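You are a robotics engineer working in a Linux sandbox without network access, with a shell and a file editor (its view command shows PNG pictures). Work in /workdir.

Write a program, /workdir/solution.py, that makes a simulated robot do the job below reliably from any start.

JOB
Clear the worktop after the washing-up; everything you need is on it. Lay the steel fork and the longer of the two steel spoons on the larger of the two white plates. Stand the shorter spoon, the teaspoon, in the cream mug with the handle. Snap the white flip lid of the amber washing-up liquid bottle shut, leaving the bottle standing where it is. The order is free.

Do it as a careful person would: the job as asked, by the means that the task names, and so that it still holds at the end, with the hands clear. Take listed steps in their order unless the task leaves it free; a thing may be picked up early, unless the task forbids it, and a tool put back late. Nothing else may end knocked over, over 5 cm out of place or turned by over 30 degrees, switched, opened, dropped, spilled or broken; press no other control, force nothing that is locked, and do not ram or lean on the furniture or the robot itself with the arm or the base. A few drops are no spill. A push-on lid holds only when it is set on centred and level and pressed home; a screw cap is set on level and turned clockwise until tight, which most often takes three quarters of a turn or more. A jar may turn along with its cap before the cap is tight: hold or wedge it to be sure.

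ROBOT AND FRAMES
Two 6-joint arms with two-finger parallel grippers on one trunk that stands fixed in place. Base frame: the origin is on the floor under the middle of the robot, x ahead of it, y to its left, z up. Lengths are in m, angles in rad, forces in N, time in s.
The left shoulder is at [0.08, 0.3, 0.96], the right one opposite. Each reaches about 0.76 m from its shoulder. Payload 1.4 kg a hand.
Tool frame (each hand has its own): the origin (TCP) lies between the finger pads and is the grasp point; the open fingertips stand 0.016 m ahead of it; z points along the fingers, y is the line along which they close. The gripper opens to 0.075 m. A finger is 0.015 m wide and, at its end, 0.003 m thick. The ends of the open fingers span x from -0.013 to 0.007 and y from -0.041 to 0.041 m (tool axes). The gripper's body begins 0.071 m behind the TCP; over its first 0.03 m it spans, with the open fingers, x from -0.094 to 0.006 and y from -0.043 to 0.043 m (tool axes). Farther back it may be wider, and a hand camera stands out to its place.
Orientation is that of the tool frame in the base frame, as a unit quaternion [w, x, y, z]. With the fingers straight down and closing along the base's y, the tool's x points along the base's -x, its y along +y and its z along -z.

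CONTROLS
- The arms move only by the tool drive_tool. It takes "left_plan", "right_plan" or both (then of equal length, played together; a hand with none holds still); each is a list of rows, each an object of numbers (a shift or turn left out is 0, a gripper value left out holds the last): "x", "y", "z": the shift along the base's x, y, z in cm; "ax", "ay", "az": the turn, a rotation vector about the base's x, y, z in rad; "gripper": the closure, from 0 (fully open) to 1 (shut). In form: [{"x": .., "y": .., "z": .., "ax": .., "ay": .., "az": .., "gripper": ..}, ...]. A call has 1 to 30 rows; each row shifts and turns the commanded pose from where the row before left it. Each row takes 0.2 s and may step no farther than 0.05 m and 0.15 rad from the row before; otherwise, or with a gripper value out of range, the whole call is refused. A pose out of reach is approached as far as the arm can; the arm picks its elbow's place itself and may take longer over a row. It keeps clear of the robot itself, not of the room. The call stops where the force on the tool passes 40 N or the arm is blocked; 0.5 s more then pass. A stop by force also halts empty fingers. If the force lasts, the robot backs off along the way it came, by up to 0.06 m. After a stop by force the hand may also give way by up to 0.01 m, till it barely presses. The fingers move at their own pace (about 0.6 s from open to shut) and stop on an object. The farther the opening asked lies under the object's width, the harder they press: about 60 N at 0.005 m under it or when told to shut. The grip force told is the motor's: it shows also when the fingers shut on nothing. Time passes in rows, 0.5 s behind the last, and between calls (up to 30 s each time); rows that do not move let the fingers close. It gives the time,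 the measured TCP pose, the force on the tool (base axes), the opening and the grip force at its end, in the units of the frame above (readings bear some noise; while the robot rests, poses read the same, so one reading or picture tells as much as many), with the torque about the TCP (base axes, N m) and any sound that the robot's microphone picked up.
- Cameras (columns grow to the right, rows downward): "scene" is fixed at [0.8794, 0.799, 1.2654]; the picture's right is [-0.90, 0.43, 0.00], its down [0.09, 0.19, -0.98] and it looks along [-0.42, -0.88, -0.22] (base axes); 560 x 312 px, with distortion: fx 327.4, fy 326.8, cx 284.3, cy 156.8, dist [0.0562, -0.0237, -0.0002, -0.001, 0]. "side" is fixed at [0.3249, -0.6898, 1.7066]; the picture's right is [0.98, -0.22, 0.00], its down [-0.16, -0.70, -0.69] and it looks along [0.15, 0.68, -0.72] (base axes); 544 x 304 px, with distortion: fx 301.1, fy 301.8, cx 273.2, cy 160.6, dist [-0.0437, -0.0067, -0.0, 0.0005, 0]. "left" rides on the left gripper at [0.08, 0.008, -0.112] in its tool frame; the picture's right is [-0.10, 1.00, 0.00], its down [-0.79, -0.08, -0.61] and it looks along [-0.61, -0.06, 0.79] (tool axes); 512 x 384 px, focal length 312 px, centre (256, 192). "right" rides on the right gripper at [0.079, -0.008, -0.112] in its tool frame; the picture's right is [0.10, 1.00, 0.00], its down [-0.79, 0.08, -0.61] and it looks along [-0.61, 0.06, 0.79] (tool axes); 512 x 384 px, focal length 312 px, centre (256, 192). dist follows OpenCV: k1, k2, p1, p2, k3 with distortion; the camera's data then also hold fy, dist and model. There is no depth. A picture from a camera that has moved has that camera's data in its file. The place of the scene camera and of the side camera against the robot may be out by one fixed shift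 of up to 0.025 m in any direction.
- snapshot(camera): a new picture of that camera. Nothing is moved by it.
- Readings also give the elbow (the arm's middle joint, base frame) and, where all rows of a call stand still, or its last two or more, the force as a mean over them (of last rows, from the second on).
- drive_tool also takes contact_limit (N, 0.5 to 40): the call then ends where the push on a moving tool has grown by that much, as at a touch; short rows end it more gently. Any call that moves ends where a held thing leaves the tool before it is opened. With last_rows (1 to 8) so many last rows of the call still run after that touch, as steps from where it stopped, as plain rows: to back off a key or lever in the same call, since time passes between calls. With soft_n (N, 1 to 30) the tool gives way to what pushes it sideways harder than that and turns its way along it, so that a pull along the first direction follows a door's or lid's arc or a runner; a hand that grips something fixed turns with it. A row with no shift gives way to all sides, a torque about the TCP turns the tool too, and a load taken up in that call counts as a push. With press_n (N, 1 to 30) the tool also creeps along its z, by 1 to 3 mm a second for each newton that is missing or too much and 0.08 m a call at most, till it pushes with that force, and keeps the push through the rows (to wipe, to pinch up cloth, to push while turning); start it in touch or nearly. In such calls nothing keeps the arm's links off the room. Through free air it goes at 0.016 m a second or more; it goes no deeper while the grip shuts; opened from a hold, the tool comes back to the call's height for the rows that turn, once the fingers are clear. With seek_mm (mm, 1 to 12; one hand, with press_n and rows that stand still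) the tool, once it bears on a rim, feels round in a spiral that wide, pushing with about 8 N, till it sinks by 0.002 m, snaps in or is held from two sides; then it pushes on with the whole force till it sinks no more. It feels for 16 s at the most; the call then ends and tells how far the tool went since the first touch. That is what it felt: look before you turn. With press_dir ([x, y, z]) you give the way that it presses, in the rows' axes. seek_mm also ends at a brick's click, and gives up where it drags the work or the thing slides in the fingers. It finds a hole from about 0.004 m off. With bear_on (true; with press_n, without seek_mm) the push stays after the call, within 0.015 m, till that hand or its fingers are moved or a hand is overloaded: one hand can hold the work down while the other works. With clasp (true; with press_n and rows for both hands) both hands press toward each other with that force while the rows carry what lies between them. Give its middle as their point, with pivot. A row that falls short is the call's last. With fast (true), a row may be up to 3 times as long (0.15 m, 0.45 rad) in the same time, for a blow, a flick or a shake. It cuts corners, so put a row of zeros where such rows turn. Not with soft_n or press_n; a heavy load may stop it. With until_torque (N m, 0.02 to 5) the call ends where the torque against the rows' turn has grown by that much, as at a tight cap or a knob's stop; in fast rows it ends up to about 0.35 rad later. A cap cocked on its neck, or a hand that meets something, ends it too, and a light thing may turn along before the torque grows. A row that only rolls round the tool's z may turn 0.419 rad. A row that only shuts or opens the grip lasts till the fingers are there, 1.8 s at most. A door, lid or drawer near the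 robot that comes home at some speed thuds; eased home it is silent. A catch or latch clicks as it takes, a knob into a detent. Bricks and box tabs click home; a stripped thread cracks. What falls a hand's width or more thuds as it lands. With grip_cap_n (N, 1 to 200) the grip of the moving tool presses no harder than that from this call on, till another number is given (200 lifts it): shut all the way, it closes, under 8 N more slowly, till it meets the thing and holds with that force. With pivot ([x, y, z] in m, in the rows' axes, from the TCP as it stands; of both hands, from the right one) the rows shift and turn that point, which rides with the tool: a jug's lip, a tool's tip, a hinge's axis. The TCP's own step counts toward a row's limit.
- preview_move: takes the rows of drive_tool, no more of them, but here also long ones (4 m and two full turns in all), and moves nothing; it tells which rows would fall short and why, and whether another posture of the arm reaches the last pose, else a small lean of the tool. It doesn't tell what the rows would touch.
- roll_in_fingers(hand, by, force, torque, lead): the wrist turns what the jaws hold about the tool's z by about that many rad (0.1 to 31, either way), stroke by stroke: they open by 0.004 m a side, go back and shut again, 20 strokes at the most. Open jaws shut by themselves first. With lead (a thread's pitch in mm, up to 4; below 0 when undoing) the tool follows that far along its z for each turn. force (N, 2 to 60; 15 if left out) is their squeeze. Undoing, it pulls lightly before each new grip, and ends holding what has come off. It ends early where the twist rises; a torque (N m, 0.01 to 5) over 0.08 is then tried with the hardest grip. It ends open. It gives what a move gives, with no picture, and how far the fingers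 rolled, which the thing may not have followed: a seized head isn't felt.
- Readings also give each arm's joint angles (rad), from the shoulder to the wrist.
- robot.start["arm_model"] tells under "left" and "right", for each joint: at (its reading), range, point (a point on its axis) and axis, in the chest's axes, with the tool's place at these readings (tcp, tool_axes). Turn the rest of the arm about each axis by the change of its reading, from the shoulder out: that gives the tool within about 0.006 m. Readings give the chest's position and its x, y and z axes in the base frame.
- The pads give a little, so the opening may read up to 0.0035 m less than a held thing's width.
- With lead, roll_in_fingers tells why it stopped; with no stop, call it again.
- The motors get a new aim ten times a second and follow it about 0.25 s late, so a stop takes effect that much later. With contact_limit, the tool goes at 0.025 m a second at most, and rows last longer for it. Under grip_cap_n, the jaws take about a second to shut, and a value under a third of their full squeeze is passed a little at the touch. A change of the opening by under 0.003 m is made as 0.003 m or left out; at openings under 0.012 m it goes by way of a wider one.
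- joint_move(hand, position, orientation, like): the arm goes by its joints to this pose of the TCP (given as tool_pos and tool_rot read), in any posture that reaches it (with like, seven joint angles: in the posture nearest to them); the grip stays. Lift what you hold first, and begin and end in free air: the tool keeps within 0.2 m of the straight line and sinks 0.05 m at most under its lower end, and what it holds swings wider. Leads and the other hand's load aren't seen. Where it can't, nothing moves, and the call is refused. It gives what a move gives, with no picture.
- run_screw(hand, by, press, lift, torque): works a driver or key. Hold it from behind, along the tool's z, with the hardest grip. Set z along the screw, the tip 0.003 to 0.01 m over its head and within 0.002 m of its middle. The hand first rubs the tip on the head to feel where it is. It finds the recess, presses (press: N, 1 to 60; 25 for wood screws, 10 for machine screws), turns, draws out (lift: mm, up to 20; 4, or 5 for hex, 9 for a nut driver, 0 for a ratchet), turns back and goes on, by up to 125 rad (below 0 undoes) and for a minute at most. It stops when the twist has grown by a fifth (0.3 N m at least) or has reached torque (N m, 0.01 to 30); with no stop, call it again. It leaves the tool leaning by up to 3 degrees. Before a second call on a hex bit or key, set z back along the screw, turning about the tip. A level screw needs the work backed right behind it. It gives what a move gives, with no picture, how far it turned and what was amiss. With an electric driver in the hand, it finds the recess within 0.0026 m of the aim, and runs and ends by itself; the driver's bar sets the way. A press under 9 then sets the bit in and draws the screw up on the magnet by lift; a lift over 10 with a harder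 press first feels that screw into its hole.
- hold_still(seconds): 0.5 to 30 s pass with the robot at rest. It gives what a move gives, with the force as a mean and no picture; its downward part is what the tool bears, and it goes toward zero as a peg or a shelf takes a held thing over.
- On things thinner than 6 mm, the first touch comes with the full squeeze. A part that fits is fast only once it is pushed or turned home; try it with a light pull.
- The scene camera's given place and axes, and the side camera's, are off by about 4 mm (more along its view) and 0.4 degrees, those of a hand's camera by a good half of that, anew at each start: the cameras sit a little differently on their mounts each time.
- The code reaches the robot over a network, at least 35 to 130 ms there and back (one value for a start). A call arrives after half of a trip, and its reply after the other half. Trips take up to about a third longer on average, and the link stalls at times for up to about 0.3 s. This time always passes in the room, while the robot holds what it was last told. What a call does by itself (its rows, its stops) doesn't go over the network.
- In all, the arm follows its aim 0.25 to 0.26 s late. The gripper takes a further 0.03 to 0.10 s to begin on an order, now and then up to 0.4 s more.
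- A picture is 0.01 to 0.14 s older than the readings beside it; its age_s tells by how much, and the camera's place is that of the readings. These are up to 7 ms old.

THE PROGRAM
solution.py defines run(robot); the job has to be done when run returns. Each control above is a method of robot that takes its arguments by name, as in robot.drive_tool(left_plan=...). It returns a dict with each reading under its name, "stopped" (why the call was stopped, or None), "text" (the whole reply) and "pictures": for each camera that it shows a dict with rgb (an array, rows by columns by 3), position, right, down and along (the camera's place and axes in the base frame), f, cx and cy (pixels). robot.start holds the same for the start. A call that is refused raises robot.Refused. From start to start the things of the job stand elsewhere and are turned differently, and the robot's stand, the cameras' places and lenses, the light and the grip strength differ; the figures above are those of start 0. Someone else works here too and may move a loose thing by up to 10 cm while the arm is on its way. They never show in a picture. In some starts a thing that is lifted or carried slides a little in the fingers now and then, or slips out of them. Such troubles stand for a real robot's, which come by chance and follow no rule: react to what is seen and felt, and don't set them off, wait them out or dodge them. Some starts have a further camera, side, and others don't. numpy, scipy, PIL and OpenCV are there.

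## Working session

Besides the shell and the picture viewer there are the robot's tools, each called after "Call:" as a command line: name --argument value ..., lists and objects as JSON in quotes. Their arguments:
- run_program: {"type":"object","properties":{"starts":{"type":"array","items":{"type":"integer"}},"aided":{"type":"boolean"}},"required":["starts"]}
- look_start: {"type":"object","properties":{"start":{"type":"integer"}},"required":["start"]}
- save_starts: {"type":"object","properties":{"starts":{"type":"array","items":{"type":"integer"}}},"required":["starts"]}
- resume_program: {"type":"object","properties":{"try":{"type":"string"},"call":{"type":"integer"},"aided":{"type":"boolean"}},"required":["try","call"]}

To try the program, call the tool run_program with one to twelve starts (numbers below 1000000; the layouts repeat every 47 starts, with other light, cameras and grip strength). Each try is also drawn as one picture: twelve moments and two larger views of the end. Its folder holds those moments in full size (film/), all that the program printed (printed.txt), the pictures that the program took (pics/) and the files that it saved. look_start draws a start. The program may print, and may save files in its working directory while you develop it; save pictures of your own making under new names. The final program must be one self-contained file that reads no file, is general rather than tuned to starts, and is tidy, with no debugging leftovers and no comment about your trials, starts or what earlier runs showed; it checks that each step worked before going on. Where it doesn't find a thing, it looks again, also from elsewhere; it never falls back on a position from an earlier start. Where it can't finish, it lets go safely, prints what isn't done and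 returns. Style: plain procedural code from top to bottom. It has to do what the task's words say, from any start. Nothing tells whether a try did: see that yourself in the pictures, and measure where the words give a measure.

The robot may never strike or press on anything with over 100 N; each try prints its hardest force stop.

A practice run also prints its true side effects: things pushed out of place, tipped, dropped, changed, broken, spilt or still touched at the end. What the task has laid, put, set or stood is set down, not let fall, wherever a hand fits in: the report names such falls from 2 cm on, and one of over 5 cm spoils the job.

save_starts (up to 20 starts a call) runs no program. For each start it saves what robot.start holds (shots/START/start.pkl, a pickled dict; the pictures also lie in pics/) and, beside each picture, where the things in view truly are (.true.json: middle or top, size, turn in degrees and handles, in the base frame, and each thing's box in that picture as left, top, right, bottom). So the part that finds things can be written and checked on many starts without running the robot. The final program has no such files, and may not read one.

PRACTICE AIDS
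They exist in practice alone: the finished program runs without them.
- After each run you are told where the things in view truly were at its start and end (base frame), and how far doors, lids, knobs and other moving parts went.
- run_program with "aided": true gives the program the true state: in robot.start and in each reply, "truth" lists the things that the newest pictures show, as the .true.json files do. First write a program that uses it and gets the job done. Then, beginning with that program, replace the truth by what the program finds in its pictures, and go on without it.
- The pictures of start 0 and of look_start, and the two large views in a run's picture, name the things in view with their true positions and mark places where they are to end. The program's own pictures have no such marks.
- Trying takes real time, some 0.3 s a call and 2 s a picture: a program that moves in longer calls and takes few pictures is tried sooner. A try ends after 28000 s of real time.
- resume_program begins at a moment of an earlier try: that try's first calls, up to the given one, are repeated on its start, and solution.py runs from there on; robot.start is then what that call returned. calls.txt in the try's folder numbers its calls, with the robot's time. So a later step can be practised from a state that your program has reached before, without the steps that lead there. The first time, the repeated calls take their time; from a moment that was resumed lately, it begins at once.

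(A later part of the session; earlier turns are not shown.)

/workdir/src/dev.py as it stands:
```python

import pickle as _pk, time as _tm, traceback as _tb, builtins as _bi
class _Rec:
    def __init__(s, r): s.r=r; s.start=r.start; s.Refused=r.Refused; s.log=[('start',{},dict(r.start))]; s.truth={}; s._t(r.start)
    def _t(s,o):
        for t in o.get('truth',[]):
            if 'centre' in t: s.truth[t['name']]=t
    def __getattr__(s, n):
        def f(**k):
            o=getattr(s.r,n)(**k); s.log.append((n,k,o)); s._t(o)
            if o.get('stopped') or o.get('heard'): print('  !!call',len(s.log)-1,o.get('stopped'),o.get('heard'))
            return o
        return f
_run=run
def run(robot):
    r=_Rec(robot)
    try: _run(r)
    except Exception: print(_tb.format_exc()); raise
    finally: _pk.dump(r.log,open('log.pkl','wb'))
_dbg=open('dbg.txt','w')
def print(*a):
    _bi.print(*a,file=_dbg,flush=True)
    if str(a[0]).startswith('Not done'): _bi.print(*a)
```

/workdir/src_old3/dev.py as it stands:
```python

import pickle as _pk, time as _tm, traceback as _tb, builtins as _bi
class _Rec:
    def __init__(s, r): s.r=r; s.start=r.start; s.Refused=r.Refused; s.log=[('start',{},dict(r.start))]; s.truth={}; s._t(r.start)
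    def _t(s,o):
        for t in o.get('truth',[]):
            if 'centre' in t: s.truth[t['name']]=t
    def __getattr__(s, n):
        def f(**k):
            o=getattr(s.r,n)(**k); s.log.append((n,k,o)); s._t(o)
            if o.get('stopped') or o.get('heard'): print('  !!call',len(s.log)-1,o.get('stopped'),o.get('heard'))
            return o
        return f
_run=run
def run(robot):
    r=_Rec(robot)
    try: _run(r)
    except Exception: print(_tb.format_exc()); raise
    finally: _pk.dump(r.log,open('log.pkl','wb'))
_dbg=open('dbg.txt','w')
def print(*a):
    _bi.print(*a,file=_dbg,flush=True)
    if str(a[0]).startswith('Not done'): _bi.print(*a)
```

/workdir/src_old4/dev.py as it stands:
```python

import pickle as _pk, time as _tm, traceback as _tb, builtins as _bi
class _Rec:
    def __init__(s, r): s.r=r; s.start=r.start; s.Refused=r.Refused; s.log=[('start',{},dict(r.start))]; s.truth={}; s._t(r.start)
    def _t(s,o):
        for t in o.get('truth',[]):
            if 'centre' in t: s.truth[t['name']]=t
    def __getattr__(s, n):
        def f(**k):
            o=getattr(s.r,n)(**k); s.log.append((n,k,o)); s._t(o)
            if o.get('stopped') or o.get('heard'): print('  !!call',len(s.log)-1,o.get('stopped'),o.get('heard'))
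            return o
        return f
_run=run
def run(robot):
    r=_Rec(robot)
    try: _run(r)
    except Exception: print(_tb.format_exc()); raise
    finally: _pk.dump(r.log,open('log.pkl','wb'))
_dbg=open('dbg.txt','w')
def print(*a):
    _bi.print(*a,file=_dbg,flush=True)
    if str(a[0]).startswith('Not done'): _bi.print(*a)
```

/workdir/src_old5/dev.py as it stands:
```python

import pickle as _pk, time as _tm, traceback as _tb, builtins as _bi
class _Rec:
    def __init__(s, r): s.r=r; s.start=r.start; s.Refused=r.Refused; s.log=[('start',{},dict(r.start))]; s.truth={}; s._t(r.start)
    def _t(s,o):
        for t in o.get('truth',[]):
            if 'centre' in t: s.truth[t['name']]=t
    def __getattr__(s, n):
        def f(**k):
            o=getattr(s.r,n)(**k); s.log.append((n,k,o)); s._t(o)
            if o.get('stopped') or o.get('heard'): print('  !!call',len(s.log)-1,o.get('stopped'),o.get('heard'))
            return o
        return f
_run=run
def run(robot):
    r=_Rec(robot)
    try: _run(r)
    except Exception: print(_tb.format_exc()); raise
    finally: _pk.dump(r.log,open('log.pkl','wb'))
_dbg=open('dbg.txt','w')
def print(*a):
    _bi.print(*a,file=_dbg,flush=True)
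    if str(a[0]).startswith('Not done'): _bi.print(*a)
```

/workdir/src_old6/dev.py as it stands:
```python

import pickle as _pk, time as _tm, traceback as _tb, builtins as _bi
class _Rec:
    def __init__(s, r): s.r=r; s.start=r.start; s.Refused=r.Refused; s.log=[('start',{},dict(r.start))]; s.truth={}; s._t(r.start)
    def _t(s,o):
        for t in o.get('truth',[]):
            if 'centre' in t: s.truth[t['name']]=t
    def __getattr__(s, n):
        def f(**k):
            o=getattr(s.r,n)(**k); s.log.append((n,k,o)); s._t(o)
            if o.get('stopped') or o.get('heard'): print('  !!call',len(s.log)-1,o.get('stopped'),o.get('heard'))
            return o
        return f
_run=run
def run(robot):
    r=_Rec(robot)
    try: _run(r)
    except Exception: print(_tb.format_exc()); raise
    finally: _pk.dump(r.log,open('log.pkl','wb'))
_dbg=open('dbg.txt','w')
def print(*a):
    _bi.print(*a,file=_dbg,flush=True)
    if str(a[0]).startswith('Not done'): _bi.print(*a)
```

```bash
cd /workdir && ls && ls runs | tail -12 && wc -l src/p*.py && cat mk.sh
```

```text
__pycache__
anom.py
ba0.py
ba1.py
ba2.py
ba3.py
d1.txt
d2.txt
dry.py
e60.py
e61.py
e62.py
e63.py
ed.py
exp1.py
exp2.py
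final_v1.py
fm.py
kin.py
mk.sh
mugs.pkl
off.py
ov.py
ov2.py
ov3.py
pics
probe.py
pv.py
runs
sheet.py
shots
solution.py
src
src_old1
src_old2
src_old3
src_old4
src_old5
src_old6
start0
summ.py
t1.py
t10.py
t11.py
t12.py
t13.py
t14.py
t15.py
t16.py
t17.py
t18.py
t19.py
t2.py
t20.py
t21.py
t22.py
t23.py
t24.py
t25.py
t26.py
t27.py
t28.py
t29.py
t3.py
t30.py
t31.py
t32.py
t33.py
t34.py
t35.py
t36.py
t37.py
t38.py
t39.py
t4.py
t40.py
t41.py
t42.py
t43.py
t44.py
t45.py
t46.py
t47.py
t48.py
t49.py
t5.py
t50.py
t6.py
t7.py
t8.py
t9.py
v
view.py
031_start73
031_start75
031_start76
031_start79
032_start47
032_start78
032_start79
032_start81
032_start82
032_start96
032_start97
032_start98
  292 src/p1_arm.py
  227 src/p2_views.py
  125 src/p3_solids.py
  220 src/p4_cutlery.py
  153 src/p5_ways.py
  127 src/p6_things.py
  308 src/p7_handling.py
  150 src/p8_lid.py
   44 src/p9_run.py
 1646 total
#!/bin/sh
# ./mk.sh [x files]: debug build; ./mk.sh final: tidy build
cd /workdir
if [ "$1" = final ]; then cat src/p*.py | grep -v '#DBG' > solution.py; else cat src/p*.py src/dbg.py "$@" src/dev.py > solution.py; fi
python -m py_compile solution.py; python -m pyflakes solution.py 2>/dev/null | head
```

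```bash
cd /workdir && cat runs/032_start97/dbg.txt | cut -c1-220 | head -250
```

```text
note plate [ 0.501 -0.13   0.     0.     0.     0.   ] 0.78 v0+12
note mug [ 0.48  -0.439  0.     0.     0.     0.   ] 0.67 v0+12
note bottle [ 0.714 -0.195  0.1    0.     0.     0.   ] 0.65 v0+12
note spray [ 0.503  0.303 -1.571  0.     0.     0.   ] 0.93 v0+12
note fork [ 0.562  0.116 -1.513  0.     0.     0.   ] 0.73 v0+12
note spoon [ 0.422  0.126  1.629 -0.     0.    -0.032] 0.66 v0+12
note teaspoon [ 0.453 -0.323  2.84  -0.     0.    -0.06 ] 0.73 v0+12
  confirm bottle v15 [ -4  -1 -33] seen 1.0 score 0.83
  confirm bottle v15 [ 2 -1  0] seen 1.0 score 0.82
  confirm bottle v15 [-1  1  0] seen 0.87 score 0.83
  confirm bottle v15 [ 1 -1  0] seen 1.0 score 0.83
lid [282.  70.] 0.4 16
cap shift [-0.     0.002  0.001] 0.58 away 0.05
   way c47 pad [-10  49  54] aim [-7 52 51] pitch 2.1 F [-4. -2. -0.]
   way c48 pad [-8 50 20] aim [-8 52 19] pitch 2.4 F [2. 0. 2.]
   way c51 pad [-7 33 20] aim [-10  31  28] pitch 2.7 F [6. 1. 0.]
   way c53 pad [-5 17 20] aim [-6 14 32] pitch 2.8 F [-0.  0. -2.]
   way c54 pad [-1 -2 23] aim [-1 -4 34] pitch 2.6 F [-8. -0. -4.]
   press c54 pad [-1 -2 23] aim [-1 -4 34] pitch 2.6 F [-8. -0. -4.]
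   press c55 pad [-1 -1 23] aim [-1 -2 31] pitch 2.4 F [-1.  0. -2.]
   press c56 pad [-1 -1 24] aim [ 0 -1 28] pitch 2.3 F [-1. -0. -3.]
   press c57 pad [-1 -1 24] aim [ 1  0 25] pitch 2.3 F [2. 0. 1.]
   press c58 pad [-1  0 24] aim [ 1  0 22] pitch 2.2 F [ 1. -0.  0.]
   press c59 pad [ 0  0 24] aim [ 2  0 19] pitch 2.1 F [-2. -0.  0.]
   press c60 pad [ 0  1 23] aim [ 2  1 16] pitch 2.4 F [-2. -1. -0.]
   press c61 pad [ 0 -1 23] aim [ 2 -1 13] pitch 2.3 F [-1.  0.  1.]
   press c62 pad [ 1 -1 20] aim [ 3  0 10] pitch 2.6 F [-5. -1.  1.]
   press c63 pad [ 1  0 17] aim [2 0 7] pitch 2.3 F [3. 1. 2.]
  !!call 64 None click
   press c64 pad [0 0 8] aim [1 0 0] pitch 2.8 F [2. 1. 2.]
   back c65 pad [-119  -20   39] aim [-123  -22   42] pitch 24.3 F [5. 1. 3.]
  confirm bottle v20 [0 0 0] seen 1.0 score 0.83
  confirm bottle v20 [0 0 0] seen 1.0 score 0.81
  confirm bottle v20 [0 0 0] seen 0.87 score 0.83
  confirm bottle v20 [0 0 0] seen 1.0 score 0.83
lid [18.  0.] 0.53 21
== fork left B t-10 b-15 s1 plate
  hover c81 tipz 75 err [-2  0  3] [ 0.2 -0.3 -0.2] F [ 2. -1.  1.] w 0.0 41.4
  confirm fork v21 [ 1 -1  0] seen 0.79 score 0.56
  confirm fork v22 [1 0 1] seen 0.82 score 0.64
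  near c89 tipz 19 err [ 2  0 -1] [-0.3 -0.2  0. ] F [-2.  2. -1.] w 0.025 0.0
  down c90 tipz 7 err [2 1 6] [-0.5 -0.9 -0. ] F [-2.  0.  5.] w 0.025 0.2
  lifted c93 tipz 45 err [-2  1 -1] [-0.1  0.1 -0.1] F [-5.  1. -2.] w 0.0059 54.2
  over c95 tipz 47 err [-1  0  1] [-0.1  0.   0. ] F [-7.  6. -3.] w 0.0061 53.9
  confirm plate v23 [ 3 -2  0] seen 0.31 score 0.83
  low c101 tipz 26 err [ 1 -1  3] [-0.5 -0.5 -0.1] F [-6.  6. -3.] w 0.002 54.3
  confirm plate v24 [0 0 0] seen 0.17 score 0.65
  end c103 tipz 25 err [ 3 -2  7] [-0.7 -0.8 -0. ] F [ 7. -6.  5.] w 0.002 54.5
  !!call 106 stopped in row 2 (left hand): the force on the tool passed its limit at 40 N (the readings are from after the stop); the commanded pose is now the measured one None
note fork [ 0.473 -0.102  4.206  0.015 -0.075  0.056] 1.05 v25+3
== spoon right H t30 b-4 s-10 plate
  hover c115 tipz 67 err [ 3 -3  2] [ 0.  -0.1 -0.6] F [-11.  -9.  -6.] w 0.0 41.7
  confirm spoon v28 [1 0 0] seen 0.93 score 0.36
  confirm spoon v29 [0 1 0] seen 0.75 score 0.44
  near c123 tipz 13 err [ 0  0 -5] [-0.3  0.2 -0.2] F [8. 6. 2.] w 0.0257 0.0
  down c125 tipz 5 err [0 0 4] [ 0.2 -0.2 -0.3] F [4. 1. 7.] w 0.0258 0.2
  lifted c128 tipz 46 err [1 0 1] [ 0.2  0.2 -0. ] F [-1. -0.  0.] w 0.0064 53.8
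  over c130 tipz 45 err [ 0 -1  0] [ 0.1 -0.1 -0. ] F [9. 3. 2.] w 0.0062 53.7
  confirm plate v30 [-1  0  0] seen 0.33 score 0.56
  low c136 tipz 21 err [ 0  0 -1] [-0.2 -0.1  0. ] F [-3. -2. -0.] w 0.0064 53.9
  confirm plate v31 [-1  1  0] seen 0.28 score 0.52
  end c138 tipz 19 err [0 1 4] [-0.3 -0.1  0.1] F [ 1. -0.  3.] w 0.0064 54.2
note spoon [ 0.525 -0.142  1.016  0.016 -0.03  -0.18 ] 0.81 v32+3
  confirm mug v35 [ 0 -4  0] seen 0.92 score 0.89
== teaspoon right B t10 b0 s-28 mug
  hover c151 tipz 75 err [ 1 -2  1] [ 0.3 -0.2 -0.1] F [-2. -1. -1.] w 0.0 36.7
  confirm teaspoon v36 [ -2  -2 -10] seen 0.64 score 0.63
  confirm teaspoon v37 [ 0  0 10] seen 0.75 score 0.64
  near c157 tipz 19 err [ 0  0 -1] [ 0. -0.  0.] F [1. 1. 2.] w 0.0259 0.1
  down c158 tipz 3 err [0 0 3] [-0.  -0.2  0. ] F [4. 0. 7.] w 0.0258 0.0
  lifted c161 tipz 45 err [1 0 0] [-0.2 -0.4 -0. ] F [-6.  1. -1.] w 0.007 54.6
  over c164 tipz 219 err [-1  0  0] [ 0.   0.  -0.2] F [ 2.  0. -1.] w 0.007 53.9
  confirm mug v38 [0 0 0] seen 0.0 score 0.0
  low c168 tipz 115 err [ 1 -1 -1] [-0.1  0.  -0.2] F [-1. -1.  2.] w 0.007 54.0
  confirm mug v39 [1 1 0] seen 0.56 score 0.76
  end c170 tipz 109 err [1 0 0] [-0.1  0.  -0.2] F [ 0. -0.  2.] w 0.007 54.0
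in mug 0.57 [ 0.507 -0.479  1.018] 43
  confirm plate v43 [ 1 -1  0] seen 1.0 score 0.82
  confirm fork v44 [0 2 0] seen 1.0 score 0.32
  confirm spoon v45 [0 1 0] seen 1.0 score 0.38
Done: lid shut
Done: fork on the plate
Done: spoon on the plate
Done: teaspoon in the mug
```

```bash
cd /workdir && cat src/p7_handling.py
```

```text
# ---------------------------------------------------------------- planning grasps and goals

# Places along each piece where it may be pinched, the best first.
GRIP_AT = {"fork": [-0.014, -0.034, 0.004, -0.06, -0.083, 0.048, 0.078],
           "spoon": [-0.01, -0.032, 0.008, 0.022, -0.056, -0.08, 0.061],
           "teaspoon": [-0.014, -0.021, -0.028, 0.008, -0.045, 0.045]}
STEEL_THICKNESS = 0.0025
HOVERS, CARRY = (0.04, 0.055, 0.075), 0.045


def lying(job, name):
    """The frame that a piece would have face up where it lies."""
    return piece_frame(resting(job, name, job["things"][name]["pose"][None] * [1, 1, 1, 1, 0, 0])[0])


def grasps(job, name):
    """Tool frames, in a piece's frame, that pinch it across with the fingertips on the worktop, and how
    awkward each is: the more so, the less of the piece stands above the higher fingertip."""
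    along, flip, tilt, bank = combinations(GRIP_AT[name], [0, np.pi], np.radians(np.arange(-30, 41, 10)),
                                           np.radians([-22, -15, -9, -4, 0, 4, 9, 15, 22]))
    axes, profile, pose = tool_axes(flip, tilt, bank), PROFILES[name], job["things"][name]["pose"]
    spine = carried(np.linalg.inv(lying(job, name)), laid_at(profile * [1, 0, 1], pose))
    half, aside, height = (np.interp(along, profile[:, 0], column) for column in (profile[:, 1], *spine.T[1:]))
    height += STEEL_THICKNESS * (abs(pose[5]) > 1)
    pinches = np.column_stack([along, aside, height])
    tips = pinches - (height - half * np.abs(bank))[:, None] * axes[..., 2] / axes[:, 2:, 2]
    bite = np.maximum(height - (0.013 + 2 * half) * np.abs(bank), 0.001)
    awkward = (1.5 * tilt**2 + 20 * bank**2 + 25 * np.abs(along - along[0]) + (0.004 / bite) ** 2
               + 2 * (half > 0.01))
    return frame(tips - axes @ FINGERTIP, axes), awkward


def opening(name, grasp):
    """How far the fingers open round a piece at a grasp."""
    return 0.018 + 2 * np.interp(grasp[0, 3], *PROFILES[name].T[:2])


def crowding(job, name, frames, skip):
    """How near a piece comes to other things in each frame; infinite where too near."""
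    profile = PROFILES[name]
    gaps = (post_gaps(job, carried(frames, profile * [1, 0, 0]), skip) - profile[:, 1]).min(-1)
    return np.where(gaps > 0.002, 0.008 / (gaps + 1e-9), np.inf)


def plate_goals(job, name):
    """Frames of a piece over the plate and lying on it beside its middle, and their costs."""
    facing, aside = combinations(np.radians(np.arange(0, 360, 15)), [-0.046, -0.034, -0.022, 0.022, 0.034, 0.046])
    middles = job["things"]["plate"]["pose"][:2] + aside[:, None] * level(facing + np.pi / 2)[:, :2]
    poses = resting(job, name, flat_poses(middles, facing))
    ends = piece_frame(poses)
    costs = 40 * np.abs(aside) + crowding(job, name, ends, (name, "plate"))
    return raised(piece_frame(flat_poses(middles, facing)), CARRY), ends, costs


def mug_goals(job, name):
    """Frames of a piece hanging over the mug and standing in it, and their costs."""
    facing, lean, gap = combinations(np.radians(np.arange(90, 271, 10)), np.radians([0, 8, 15, 22]), [0.003, 0.009])
    axes = turn(facing[:, None] * UP) @ turn((np.pi / 2 - lean)[:, None] * [0, 1.0, 0])
    foot = np.r_[job["things"]["mug"]["pose"][:2], TOP] - axes @ (PROFILES[name][-1] * [1, 0, 0.7])
    inside = 0.045 * np.tan(lean)[:, None] * level(facing) + (MUG_FLOOR + gap[:, None]) * UP
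    return frame(foot + (MUG_RIM + 0.03) * UP, axes), frame(foot + inside, axes), 6 * (lean - 0.15) ** 2 + 60 * gap


def hover_costs(job, hand, tools):
    """The cost of hovering with open fingers at each of the distances from the tool frames."""
    return np.array([0.3 * strain(job, hand, backed(tools, distance), FULL_WIDTH) + 25 * (HOVERS[-1] - distance)
                     for distance in HOVERS])


def lifted(job, hand, tools):
    """Tool frames raised to carry a piece, and drawn in a little where the arm is far stretched."""
    out = parts(tools)[0] - job["arms"][hand]["points"][0]
    return raised(frame(0.25 * np.minimum(0.54 - norm(out), 0)[..., None] * level(heading(out))) @ tools, CARRY)


def taking_costs(job, hand, name, tools, width):
    """The cost of taking a piece at each of the tool frames, with the fingers so far apart.
    Frames like those that have missed before cost more."""
    skip = (name, "plate") if carried(tools, FINGERTIP[None])[..., 2].min() > TOP + 0.005 else (name,)
    costs = (strain(job, hand, tools, width, skip) + hover_costs(job, hand, tools).min(0)
             + 0.3 * strain(job, hand, lifted(job, hand, tools), 0, skip))
    apart, turned = parts(tools - np.reshape(job["missed"], (-1, 1, 4, 4)))
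    return costs + 0.3 * np.exp(-(norm(apart) / 0.015) ** 2 - (norm(norm(turned)) / 0.6) ** 2).sum(0) ** 2


def goal_costs(job, hand, name, grasp, goals, start):
    """The cost of bringing a piece, held by a grasp, from a tool frame to each of its goals."""
    overs, ends, costs = goals
    way = joints_for(job, hand, overs @ grasp)[0] - joints_for(job, hand, start)[0]
    return (costs + 0.2 * norm(way) + 0.5 * strain(job, hand, overs @ grasp, 0, (name,))
            + strain(job, hand, ends @ grasp, opening(name, grasp), (name,)))


def plans(job, name, goals):
    """Pairs of hand and grasp that can take a piece, and the cost of each for every goal."""
    (choices, awkward), pairs, costs = grasps(job, name), [None], [goals[2] + np.inf]
    piece = lying(job, name)
    for hand in HANDS:
        taking = awkward + np.concatenate([taking_costs(job, hand, name, piece @ some, opening(name, some.mean(0)))
                                           for some in np.split(choices, len(GRIP_AT[name]))])
        for k in np.argsort(taking)[:min(90, np.isfinite(taking).sum())]:
            pairs.append((hand, choices[k]))
            costs.append(taking[k] + goal_costs(job, hand, name, choices[k], goals, piece @ choices[k]))
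    return pairs, np.array(costs)


def worktop_goals(job, name, near):
    """Frames of a piece over and on free parts of the worktop near a place, and their costs."""
    x, y, facing = combinations(np.arange(-0.15, 0.13, 0.03), np.arange(-0.2, 0.21, 0.05), np.arange(0, 360, 15))
    ends = piece_frame(flat_poses(near[:2] + np.column_stack([x, y]), np.radians(facing)))
    costs = 4 * np.hypot(x, y) + 2 * crowding(job, name, ends, (name,))
    costs[~on_worktop(job, carried(ends, surround(name, 0.01)), 0.015).all(-1)] = np.inf
    keep = np.argsort(costs)[:min(600, np.isfinite(costs).sum() + 1)]
    return raised(ends[keep], CARRY), ends[keep], costs[keep]


def onward_costs(job, name, frames, goals):
    """The least cost of taking a piece from each frame and bringing it to one of the goals, at once
    or by way of another of the frames."""
    choices, awkward = grasps(job, name)
    handy = awkward < awkward.min() + 2.7
    choices, awkward, costs = choices[handy], awkward[handy], []
    for hand in HANDS:
        placing = awkward + [goal_costs(job, hand, name, grasp, goals, goals[0] @ grasp).min() for grasp in choices]
        costs += [placing[k] + taking_costs(job, hand, name, frames @ choices[k], opening(name, choices[k]))
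                  for k in np.argsort(placing)[:24]]
    apart = 2 * norm(frames[:, None, :3, 0] - frames[:, :3, 0]) + 20 * norm(frames[:, None, :3, 3] - frames[:, :3, 3])
    return (np.min(costs, axis=0) + 2 * apart + 4 * (apart > 0)).min(-1)


def goals_of(job, name):
    return mug_goals(job, name) if name == "teaspoon" else plate_goals(job, name)


def room_costs(job, name, ends):
    """How costly it is to lay the piece that is still to come opposite each of the frames."""
    other = "fork" if name == "spoon" else "spoon"
    if name == "teaspoon" or other not in job["things"] or on_plate(job, other):
        return 0
    goals, middle = plate_goals(job, other), job["things"]["plate"]["pose"][:2]
    sides = heading(ends[:, None, :2, 3] - middle) - heading(goals[1][:, :2, 3] - middle)
    return np.where(np.cos(sides) < -0.95, plans(job, other, goals)[1].min(0), 9).min(-1)


def choose_move(job, name):
    """A hand and grasp for a piece, or None, and its goals: those of the job or, where these are
    hard to reach, places on the worktop from which they are easier."""
    overs, ends, costs = goals = goals_of(job, name)
    direct = overs, ends, costs + room_costs(job, name, ends)
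    pairs, totals = plans(job, name, direct)
    least = totals.min() - direct[2].min()
    if not least < 6:
        overs, ends, costs = worktop_goals(job, name, job["things"][name]["pose"])
        halfway = overs, ends, costs + onward_costs(job, name, ends, goals)
        others, sums = plans(job, name, halfway)
        if not least < sums.min():
            return others[sums.min(-1).argmin()], halfway, None
    return pairs[totals.min(-1).argmin()], direct, "mug" if name == "teaspoon" else "plate"


# ---------------------------------------------------------------- handling the cutlery

def holding(job, hand):
    """Tell whether the shut fingers have something between them."""
    return set_width(job, hand, 0) > 0.0006


def withdraw(job, hand, tool, width):
    """Open the fingers to a width and draw them back from a tool frame, till they shut on nothing."""
    distance = HOVERS[hover_costs(job, hand, tool[None]).argmin()]
    for more in (0, 0.02, 0.04):
        set_width(job, hand, width + more / 2)
        move_to(job, hand, backed(tool, distance + more))
        if not holding(job, hand):
            break


def lift(job, hand, name, tool):
    """Raise the piece held at a tool frame, first drawing it away if it could catch under the plate's rim."""
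    if "plate" in job["things"]:
        out = laid_at(surround(name, 0), job["things"][name]["pose"])[:, :2] - job["things"]["plate"]["pose"][:2]
        overlap = PLATE_RADIUS + 0.012 - norm(out).min()
        if 0 < overlap < 0.055:
            tool = frame(overlap * level(heading(out[norm(out).argmin()]))) @ tool
            move_to(job, hand, raised(tool, 0.004), 0.005)
            st(job, hand, "drawn", tool)  #DBG
    return move_to(job, hand, lifted(job, hand, tool), 0.01)


def touch_down(job, hand, tool):
    """Advance the fingers the last stretch to a tool frame, and lower them till they bear lightly."""
    shift(job, hand, 0.026 * tool[:3, 2])
    for _ in range(2):
        if job["now"][hand + "_contact_force"][2] < 3:
            shift(job, hand, -0.004 * UP)


def pick_up(job, hand, name, grasp):
    """Pinch a piece and lift it; tell whether it is in the hand."""
    tool = lying(job, name) @ grasp
    hover = HOVERS[hover_costs(job, hand, tool[None]).argmin()]
    set_width(job, hand, 0)
    if not travel(job, hand, backed(tool, hover)):
        return False
    st(job, hand, "hover", backed(tool, hover))  #DBG
    set_width(job, hand, FULL_WIDTH)
    if not still_there(job, hand, name):
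        return False
    tool = lying(job, name) @ grasp
    set_width(job, hand, opening(name, grasp))
    if (move_to(job, hand, backed(tool, 0.02)) and settle(job, hand, backed(tool, 0.02))
            and still_there(job, hand, name)):
        st(job, hand, "near", backed(tool, 0.02))  #DBG
        touch_down(job, hand, tool)
        st(job, hand, "down", tool)  #DBG
        if holding(job, hand) and lift(job, hand, name, tool) and holding(job, hand):
            st(job, hand, "lifted", lifted(job, hand, tool)); inhand(job, hand, name, grasp)  #DBG
            return True
    st(job, hand, "MISSED", tool)  #DBG
    withdraw(job, hand, tool, opening(name, grasp))
    return False


def deliver(job, hand, name, grasp, goals, target):
    """Carry the piece in the hand to the best of its goals and set it down there, or else back where it
    lay. The plate or mug that is the target is looked at on the way. Return where the piece was let go."""
    load, origin = (name, np.linalg.inv(grasp)), lying(job, name) @ grasp
    del job["things"][name]
    for attempt in range(5):
        costs = goal_costs(job, hand, name, grasp, goals, tool_now(job, hand))
        over, end = goals[0][costs.argmin()] @ grasp, goals[1][costs.argmin()] @ grasp
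        there = np.isfinite(costs.min()) and travel(job, hand, over, load) and settle(job, hand, over)
        st(job, hand, "over", over); inhand(job, hand, name, grasp)  #DBG
        if there and (not target or still_there(job, hand, target)) and holding(job, hand):
            low = raised(end, 0.006)
            there = move_to(job, hand, low, 0.01) and settle(job, hand, low, near=0.014)
            st(job, hand, "low", low); inhand(job, hand, name, grasp)  #DBG
            if there and (not target or still_there(job, hand, target)):
                shift(job, hand, -0.006 * UP)
                break
            move_to(job, hand, over, 0.01)
        if not holding(job, hand):
            return pose_under(tool_now(job, hand) @ load[1])
        if target and attempt < 3 and check_place(job, hand, target, load):
            goals = goals_of(job, name)
        else:
            goals, target = worktop_goals(job, name, parts(origin)[0]), None
    else:
        end = origin
        travel(job, hand, lifted(job, hand, end), load)
        move_to(job, hand, end, 0.008)
    st(job, hand, "end", end)  #DBG
    withdraw(job, hand, end, opening(name, grasp))
    return pose_under(end @ load[1])


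def on_plate(job, name):
    """Tell whether a piece is known to lie on the plate with its whole length."""
    return name in job["things"] and ground(job, laid_at(surround(name, 0), job["things"][name]["pose"])).all()


def stands_in_mug(job, hand, place):
    """Look whether a spoon that was let go at a place stands in the mug."""
    mug, views = job["things"].get("mug"), []
    if not mug or norm(place[:2] - mug["pose"][:2]) > 0.07:
        return False
    for count in range(5):
        views.append(look_at(job, hand, landmarks("mug", mug["pose"]) + 0.02 * UP, views))
        if count >= 2:
            mug["pose"] = find_solid(views, "mug", mug["pose"], 0.12)[0]
            top, score = find_leaning_handle(views, mug["pose"])
            print("in mug", round(float(score), 2), top, len(job["views"])); tr(job, "teaspoon")  #DBG
            if score > 0.22:
                mug["handle"] = np.vstack([mug["handle"], top + 0.015 * UP])
                return True
    return False


def put_away(job, name):
    """Bring a piece of cutlery to its place, again if need be; tell whether it was seen there."""
    home = "mug" if name == "teaspoon" else "plate"
    for _ in range(8):
        if not (job["things"].keys() >= {name, home} or survey(job, {name, home})):
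            return False
        if home == "plate" and on_plate(job, name):
            return True
        if home == "mug" and not check_place(job, nearer_hand(job, job["things"]["mug"]["pose"]), "mug"):
            continue
        choice, goals, target = choose_move(job, name)
        place = job["things"][name]["pose"]
        if not choice:
            print("== NO PLAN", name)  #DBG
            find_again(job, nearer_hand(job, place), name, place)
            return False
        hand, grasp = choice
        print("==", name, hand, gdesc(grasp), target)  #DBG
        make_way(job, hand)
        if pick_up(job, hand, name, grasp):
            place = deliver(job, hand, name, grasp, goals, target)
            if home == "mug" and stands_in_mug(job, hand, place):
                return True
        else:
            job["missed"].append(lying(job, name) @ grasp)
            set_width(job, hand, 0)
        find_again(job, hand, name, place)
    return home == "plate" and on_plate(job, name)
```

```bash
cd /workdir && cat src/p1_arm.py
```

```text
"""Clear the worktop: fork and spoon onto the dinner plate, teaspoon into the mug, flip lid shut.

The arms' readings are some degrees off, so every hand-camera picture is tied to the earlier ones
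by the speckle of the worktop, and all poses are corrected by what those ties tell.
"""
import cv2
import numpy as np
from scipy import ndimage
from scipy.spatial import KDTree
from scipy.spatial.transform import Rotation

HANDS = ("left", "right")
SIDE = {"left": 1.0, "right": -1.0}
JOINTS = [0, 1, 3, 4, 5, 6]
REST_POSTURE = np.array([0.0, 0.14, 2.065, 0.935, 1.57, 0.0])
JOINT_OFFSETS = np.radians([0.4, 0.3, 0.4, 3.0, 2.0, 2.2])
UPPER_ARM_AT_TRUNK = -0.9
UP = np.array([0.0, 0.0, 1.0])
TOP = 0.9
FULL_WIDTH = 0.075
FINGERTIP = np.array([0.002, 0.0, 0.016])


# ---------------------------------------------------------------- geometry

def turn(vector):
    """Rotation matrices from rotation vectors."""
    vector = np.asarray(vector, float)
    return Rotation.from_rotvec(vector.reshape(-1, 3)).as_matrix().reshape(vector.shape + (3,))


def turn_vector(matrix):
    return Rotation.from_matrix(matrix).as_rotvec()


def apply(matrix, vector):
    return np.einsum("...ij,...j->...i", matrix, vector)


def norm(vector):
    return np.linalg.norm(vector, axis=-1)


def level(angle):
    """Level unit vectors with the given headings."""
    return np.stack([np.cos(angle), np.sin(angle), np.zeros_like(angle)], -1)


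def heading(vector):
    return np.arctan2(vector[..., 1], vector[..., 0])


def wrap(angle):
    return (angle + np.pi) % (2 * np.pi) - np.pi


def cross_matrix(vector):
    return np.cross(np.eye(3), vector[..., None, :])


def combinations(*choices):
    return [grid.ravel() for grid in np.meshgrid(*choices, indexing="ij")]


def frame(place, axes=np.eye(3)):
    """Frames, as 4 x 4 matrices, from their places and axes."""
    shape = np.broadcast_shapes(np.shape(place)[:-1], axes.shape[:-2])
    frames = np.tile(np.eye(4), shape + (1, 1))
    frames[..., :3, :3], frames[..., :3, 3] = axes, place
    return frames


def parts(frames):
    return frames[..., :3, 3], frames[..., :3, :3]


def carried(frames, points):
    """Where a list of points, given in a frame's own axes, lies for each of the frames."""
    return apply(frames[..., None, :3, :3], points) + frames[..., None, :3, 3]


def raised(frames, height):
    return frame(height * UP) @ frames


def backed(frames, distance):
    return frames @ frame(-distance * UP)


def tool_axes(ahead, tilt, bank=0.0):
    """Tool orientation with the camera behind, the fingers tilted ahead and banked to the left."""
    ahead, tilt, bank = np.broadcast_arrays(ahead, tilt, bank)
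    return (turn(ahead[..., None] * UP) @ turn(bank[..., None] * [1.0, 0, 0])
            @ turn(tilt[..., None] * [0, -1.0, 0]) @ np.diag([-1.0, 1.0, -1.0]))


# ---------------------------------------------------------------- the arms

def read_pose(readings, hand):
    w, x, y, z = readings[hand + "_tool_rot"]
    return np.array(readings[hand + "_tool_pos"]), Rotation.from_quat([x, y, z, w]).as_matrix()


def picture_axes(picture):
    axes = np.column_stack([picture["right"], picture["down"], picture["along"]])
    return Rotation.from_matrix(axes).as_matrix()


def forward(arm, joints):
    """Tool place and axes, and a point and the axis of each joint, at the given joint readings."""
    axes, shift, points, pins = np.eye(3), np.zeros(joints.shape[:-1] + (3,)), [], []
    for k, (point, pin) in enumerate(zip(arm["points"], arm["pins"])):
        points.append(axes @ point + shift)
        axes = axes @ turn((joints[..., k, None] - arm["at"][k]) * pin)
        pins.append(axes @ pin)
        shift = points[-1] - axes @ point
    return axes @ arm["tcp"] + shift, axes @ arm["axes"], np.stack(points, -2), np.stack(pins, -2)


def link_angles(arm, place, axes):
    """Closed-form angles between the links for a tool pose."""
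    upper, fore, short = arm["lengths"]
    wrist = place + axes @ arm["wrist"]
    swing = heading(wrist - arm["points"][0])
    out, fingers = level(swing), axes[..., 2]
    pitch = np.arctan2(-fingers[..., 2], (fingers * out).sum(-1))
    yaw = np.arcsin(np.clip((fingers * level(swing + np.pi / 2)).sum(-1), -1, 1))
    normal = np.sin(pitch)[..., None] * out + np.cos(pitch)[..., None] * UP
    roll = np.arctan2((axes[..., 1] * normal).sum(-1), -(axes[..., 0] * normal).sum(-1))
    reach = ((wrist - arm["points"][0]) * out).sum(-1) - arm["offset"] - short * np.cos(pitch)
    rise = wrist[..., 2] - arm["points"][1, 2] + short * np.sin(pitch)
    bend = np.arccos(np.clip((reach**2 + rise**2 - upper**2 - fore**2) / (2 * upper * fore), -1, 1))
    lift = np.arctan2(-rise, reach) - np.arctan2(fore * np.sin(bend), upper + fore * np.cos(bend))
    return np.stack([swing, lift, bend, pitch - lift - bend, yaw, roll], -1)


def describe_arm(start, hand):
    model, chest = start["arm_model"][hand], np.array(start["chest position"])
    points, pins = np.array(model["point"])[JOINTS] + chest, np.array(model["axis"])[JOINTS]
    arm = {"at": np.array(model["at"])[JOINTS], "range": np.array(model["range"])[JOINTS],
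           "points": points, "pins": pins / norm(pins)[:, None], "tcp": model["tcp"] + chest,
           "axes": Rotation.from_matrix(np.transpose(model["tool_axes"])).as_matrix()}
    arm["range"][1, 0] = max(arm["range"][1, 0], UPPER_ARM_AT_TRUNK)
    wrist = points[5] + pins[5] * ((points[4] - points[5]) @ pins[5])
    arm["wrist"] = (wrist - arm["tcp"]) @ arm["axes"]
    arm["lengths"] = norm(np.array([points[2], points[3], wrist]) - points[1:4])
    arm["offset"] = norm((points[1] - points[0])[:2])
    arm["angles"] = link_angles(arm, arm["tcp"], arm["axes"])
    nudged = link_angles(arm, *forward(arm, arm["at"] + 0.05 * np.eye(6))[:2])
    arm["signs"] = np.sign(np.diag(nudged - arm["angles"]))
    arm["rest_shifts"] = joint_modes(arm, REST_POSTURE)[0][:3]
    place, axes = read_pose(start, hand)
    picture = start["pictures"][hand]
    arm["camera"] = (picture["position"] - place) @ axes
    arm["camera_axes"] = axes.T @ picture_axes(picture)
    arm["aim"] = inverse(arm, place, axes)[0]
    return arm


def inverse(arm, place, axes):
    """Joint readings for a read tool pose, and the angle left to the nearest limit."""
    angles = link_angles(arm, place, axes)
    joints = arm["at"] + arm["signs"] * (angles - arm["angles"])
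    slack = np.minimum(joints - arm["range"][:, 0], arm["range"][:, 1] - joints).min(-1)
    return joints, np.minimum(slack, 0.5 * (angles[..., 2] - 0.05))


def joint_modes(arm, joints):
    """Shift and turn of the tool by typical joint offsets and by the joints' sag under weight."""
    place, axes, points, pins = forward(arm, joints)
    moves = np.concatenate([np.cross(pins, place[..., None, :] - points), pins], -1)
    moves = np.swapaxes(moves, -1, -2)
    hand = place + axes @ (0.85 * arm["wrist"])
    lever = np.cross(pins, hand[..., None, :] - points)[..., None, :, 2]
    return np.concatenate([moves * JOINT_OFFSETS, 0.03 * moves * lever], -1), axes


def error_modes(arm, joints):
    """Shift and turn of the tool by one standard deviation of each fault that an arm may have.
    The arm is set up so that its joints' faults leave the tool's place right in the rest posture."""
    moves, axes = joint_modes(arm, joints)
    moves[..., :3, :] -= arm["rest_shifts"]
    none = np.zeros_like(axes)
    return np.concatenate([moves, np.concatenate([0.002 * axes, none], -2),
                           np.concatenate([none, 0.005 * axes], -2),
                           np.concatenate([none + 0.0015 * np.eye(3), none], -2)], -1)


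def local_error(joints, others):
    """Covariance of the part of the error that only similar postures share."""
    likeness = np.exp(-0.5 * (norm(joints[..., None, :] - others) / 0.6) ** 2)
    return likeness[..., None] * np.repeat([0.0008, 0.003], 3) ** 2


def pose_error(job, hand, joints):
    """Expected shift and turn from the read tool pose to the true one."""
    arm = job["arms"][hand]
    if "faults" not in arm:
        return np.zeros_like(joints)
    local = (local_error(joints, arm["postures"]) * arm["weights"]).sum(-2)
    return error_modes(arm, joints) @ arm["faults"] + local


def true_tool(job, hand, joints):
    place, axes = forward(job["arms"][hand], joints)[:2]
    error = pose_error(job, hand, joints)
    return frame(place + error[..., :3], turn(error[..., 3:]) @ axes)


def joints_for(job, hand, tools):
    """Joint readings that bring the tool truly to the given frames, and their slack."""
    arm, (place, axes) = job["arms"][hand], parts(tools)
    joints, slack = inverse(arm, place, axes)
    for _ in range(2):
        error = pose_error(job, hand, joints)
        joints, slack = inverse(arm, place - error[..., :3], turn(-error[..., 3:]) @ axes)
    return joints, slack


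def joints_now(job, hand):
    return inverse(job["arms"][hand], *read_pose(job["now"], hand))[0]


def tool_now(job, hand):
    return true_tool(job, hand, joints_now(job, hand))


def drive(job, hand, rows):
    """Play rows for one hand; tell whether it got to their end, or nearly."""
    robot, arm = job["robot"], job["arms"][hand]
    for first in range(0, len(rows), 30):
        try:
            job["now"] = reply = robot.drive_tool(**{hand + "_plan": rows[first:first + 30]})
        except robot.Refused:
            reply = dict(job["now"], stopped="refused")
        job["clicked"] |= "click" in str(reply.get("heard"))
        if reply["stopped"] or "out of reach" in reply["text"]:
            short = norm(forward(arm, arm["aim"])[0] - reply[hand + "_tool_pos"])
            arm["aim"] = joints_now(job, hand)
            return not reply["stopped"] and short < 0.02
    return True


def follow(job, hand, postures, step):
    """Command one set of joint readings after another, easing in and out, in rows of at most a step."""
    arm = job["arms"][hand]
    postures = np.clip(postures, *(arm["range"] + [0.02, -0.02]).T)
    path = np.concatenate(np.linspace([arm["aim"], *postures[:-1]], postures, 5, axis=1))
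    places, axes = forward(arm, path)[:2]
    efforts = np.max([norm(np.diff(places, axis=0)), np.abs(np.diff(path, axis=0)).max(-1) / 6,
                      norm(turn_vector(axes[1:] @ np.swapaxes(axes[:-1], 1, 2))) / 4], axis=0)
    done = np.r_[0, np.cumsum(efforts + 1e-9)]
    count = np.arange(int(done[-1] / step) + 4)
    pace = np.cumsum(np.min([count / 2, (count[::-1] + 1) / 4, np.ones(len(count))], axis=0))
    marks = np.column_stack([np.interp(pace / pace[-1], done / done[-1], joint) for joint in path.T])
    places, axes = forward(arm, marks)[:2]
    steps = np.hstack([100 * np.diff(places, axis=0),
                       turn_vector(axes[1:] @ np.swapaxes(axes[:-1], 1, 2))])
    arm["aim"] = path[-1]
    return drive(job, hand, [dict(zip(("x", "y", "z", "ax", "ay", "az"), row)) for row in steps.tolist()])


def move_to(job, hand, tool, step=0.015):
    """Drive the tool straight to a true frame."""
    (here, facing), (place, axes) = parts(true_tool(job, hand, job["arms"][hand]["aim"])), parts(tool)
    share = np.linspace(0.1, 1, 10)[:, None]
    way = frame(here + share * (place - here), turn(share * turn_vector(axes @ facing.T)) @ facing)
    return follow(job, hand, joints_for(job, hand, way)[0], step)


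def shift(job, hand, offset, step=0.008):
    """Shift the commanded pose without turning it."""
    return move_to(job, hand, frame(offset) @ true_tool(job, hand, job["arms"][hand]["aim"]), step)


def creep(job, hand, tool):
    """Slowly command as much more as the soft joints stand away from a true frame nearby."""
    rest = joints_for(job, hand, tool)[0] - joints_now(job, hand)
    return follow(job, hand, [job["arms"][hand]["aim"] + rest], 0.005)


def settle(job, hand, tool, fine=0.0015, near=0.008):
    """Make up for what the soft joints have left of the way to a true frame; tell whether it is near."""
    for enough in (fine, fine, fine, near, near):
        if enough < norm(parts(tool_now(job, hand) - tool)[0]) < 0.03:
            creep(job, hand, tool)
    return norm(parts(tool_now(job, hand) - tool)[0]) < near


def set_width(job, hand, width):
    drive(job, hand, [{"gripper": 1 - width / FULL_WIDTH}, {}])
    return job["now"][hand + "_width"]
```

```bash
cd /workdir && sed -n 98,112p runs/032_start97/calls.txt | cut -c1-400; ls runs/032_start97 runs/032_start97/film; cat src/dbg.py src/dev.py
```

```text
98 200.6 s drive_tool
99 201.8 s drive_tool
100 203.0 s drive_tool
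101 204.3 s drive_tool
102 204.4 s snapshot
103 205.9 s drive_tool
104 207.1 s drive_tool
105 209.1 s drive_tool
106 210.1 s drive_tool
107 214.3 s drive_tool
108 214.3 s snapshot
109 216.8 s drive_tool
110 216.9 s snapshot
111 219.5 s drive_tool
112 219.6 s snapshot
runs/032_start97:
calls.txt
dbg.txt
film
film.png
log.pkl
pics
printed.txt
solution.py

runs/032_start97/film:
00_0s.png
01_19s.png
02_38s.png
03_85s.png
04_103s.png
05_123s.png
06_153s.png
07_186s.png
08_219s.png
09_259s.png
10_304s.png
11_350s.png

np.set_printoptions(suppress=True,linewidth=200,precision=3)
_TN={'plate':'dinner plate','spray':'spray bottle','bottle':'washing-up liquid'};_LN='flip lid of the washing-up liquid'
def _T(job): return getattr(job.get('robot'),'truth',{})
def _n(job): return len(getattr(job.get('robot'),'log',[0]))-1
def mm(v): return (np.asarray(v)*1000).round().astype(int)
def st(job,hand,tag,tool):
    n=job['now'];t=tool_now(job,hand)
    print(' ',tag,f'c{_n(job)}','tipz',mm(carried(t,FINGERTIP[None])[0,2]-TOP),'err',mm((t-tool)[:3,3]),np.degrees(turn_vector(t[:3,:3]@tool[:3,:3].T)).round(1),'F',np.round(n[hand+'_contact_force']),'w',n[hand+'_width'],n[hand+'_grasp_force'])
def tr(job,name):
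    t=_T(job).get(name)
    if t: print('   truth',name,t['centre'],t.get('yaw'),t.get('tilt'),t.get('foot_top_z'))
def inhand(job,hand,name,grasp):
    if _T(job):
        job['robot'].snapshot(camera='scene')
        t=_T(job).get(name);f=tool_now(job,hand)@np.linalg.inv(grasp)
        print('    inhand',mm(carried(np.linalg.inv(f),np.array([t['centre']]))[0]),t.get('tilt'),np.degrees(np.arccos(f[2,2])).round())
def gdesc(g):
    z=g[:3,2];f=g[0,0]>0;return f"{'B' if f else 'H'} t{np.degrees(np.arcsin(z[0]*(-1 if f else 1))):.0f} b{np.degrees(np.arcsin(g[2,1])):.0f} s{g[0,3]*1000:.0f}"
def dbg_note(job,name,pose,score,n):
    t=_T(job).get(_TN.get(name,name));print('note',name,pose.round(3),round(float(score),2),f'v{len(job["views"])-n}+{n}',*(('truth',t['centre'],t.get('yaw'),t.get('tilt')) if t else ()))
def dbg_confirm(job,name,pose,old,seen,score):
    print('  confirm',name,f'v{len(job["views"])-1}',mm(pose-old)[:3],'seen',round(float(seen),2),'score',round(float(score/(seen+1e-6)),2))
def dbg_lid(job,hand,tag,cap):
    if _T(job): job['robot'].snapshot(camera='scene')
    t=_T(job).get(_LN);tl=tool_now(job,hand);a=true_tool(job,hand,job['arms'][hand]['aim'])
    print('  ',tag,f'c{_n(job)}','pad',mm(carried(tl,PAD[None])[0]-cap),'aim',mm(carried(a,PAD[None])[0]-cap),'pitch',np.degrees(np.arcsin(-tl[2,2])).round(1),'F',np.round(job['now'][hand+'_contact_force']),*((t['now'],mm(t['pivot'])) if t else ()))
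def dbg_lidtruth(job):
    t=_T(job).get(_LN)
    if t: d=np.cross(UP,t['axis']);print('   truth lid',np.degrees(heading(d)).round()%360,t['now'],'cap err',mm(job['things']['bottle']['pose'][:2]-(t['pivot']+.016*d/norm(d))[:2]))

import pickle as _pk, time as _tm, traceback as _tb, builtins as _bi
class _Rec:
    def __init__(s, r): s.r=r; s.start=r.start; s.Refused=r.Refused; s.log=[('start',{},dict(r.start))]; s.truth={}; s._t(r.start)
    def _t(s,o):
        for t in o.get('truth',[]):
            if 'centre' in t: s.truth[t['name']]=t
    def __getattr__(s, n):
        def f(**k):
            o=getattr(s.r,n)(**k); s.log.append((n,k,o)); s._t(o)
            if o.get('stopped') or o.get('heard'): print('  !!call',len(s.log)-1,o.get('stopped'),o.get('heard'))
            return o
        return f
_run=run
def run(robot):
    r=_Rec(robot)
    try: _run(r)
    except Exception: print(_tb.format_exc()); raise
    finally: _pk.dump(r.log,open('log.pkl','wb'))
_dbg=open('dbg.txt','w')
def print(*a):
    _bi.print(*a,file=_dbg,flush=True)
    if str(a[0]).startswith('Not done'): _bi.print(*a)
```

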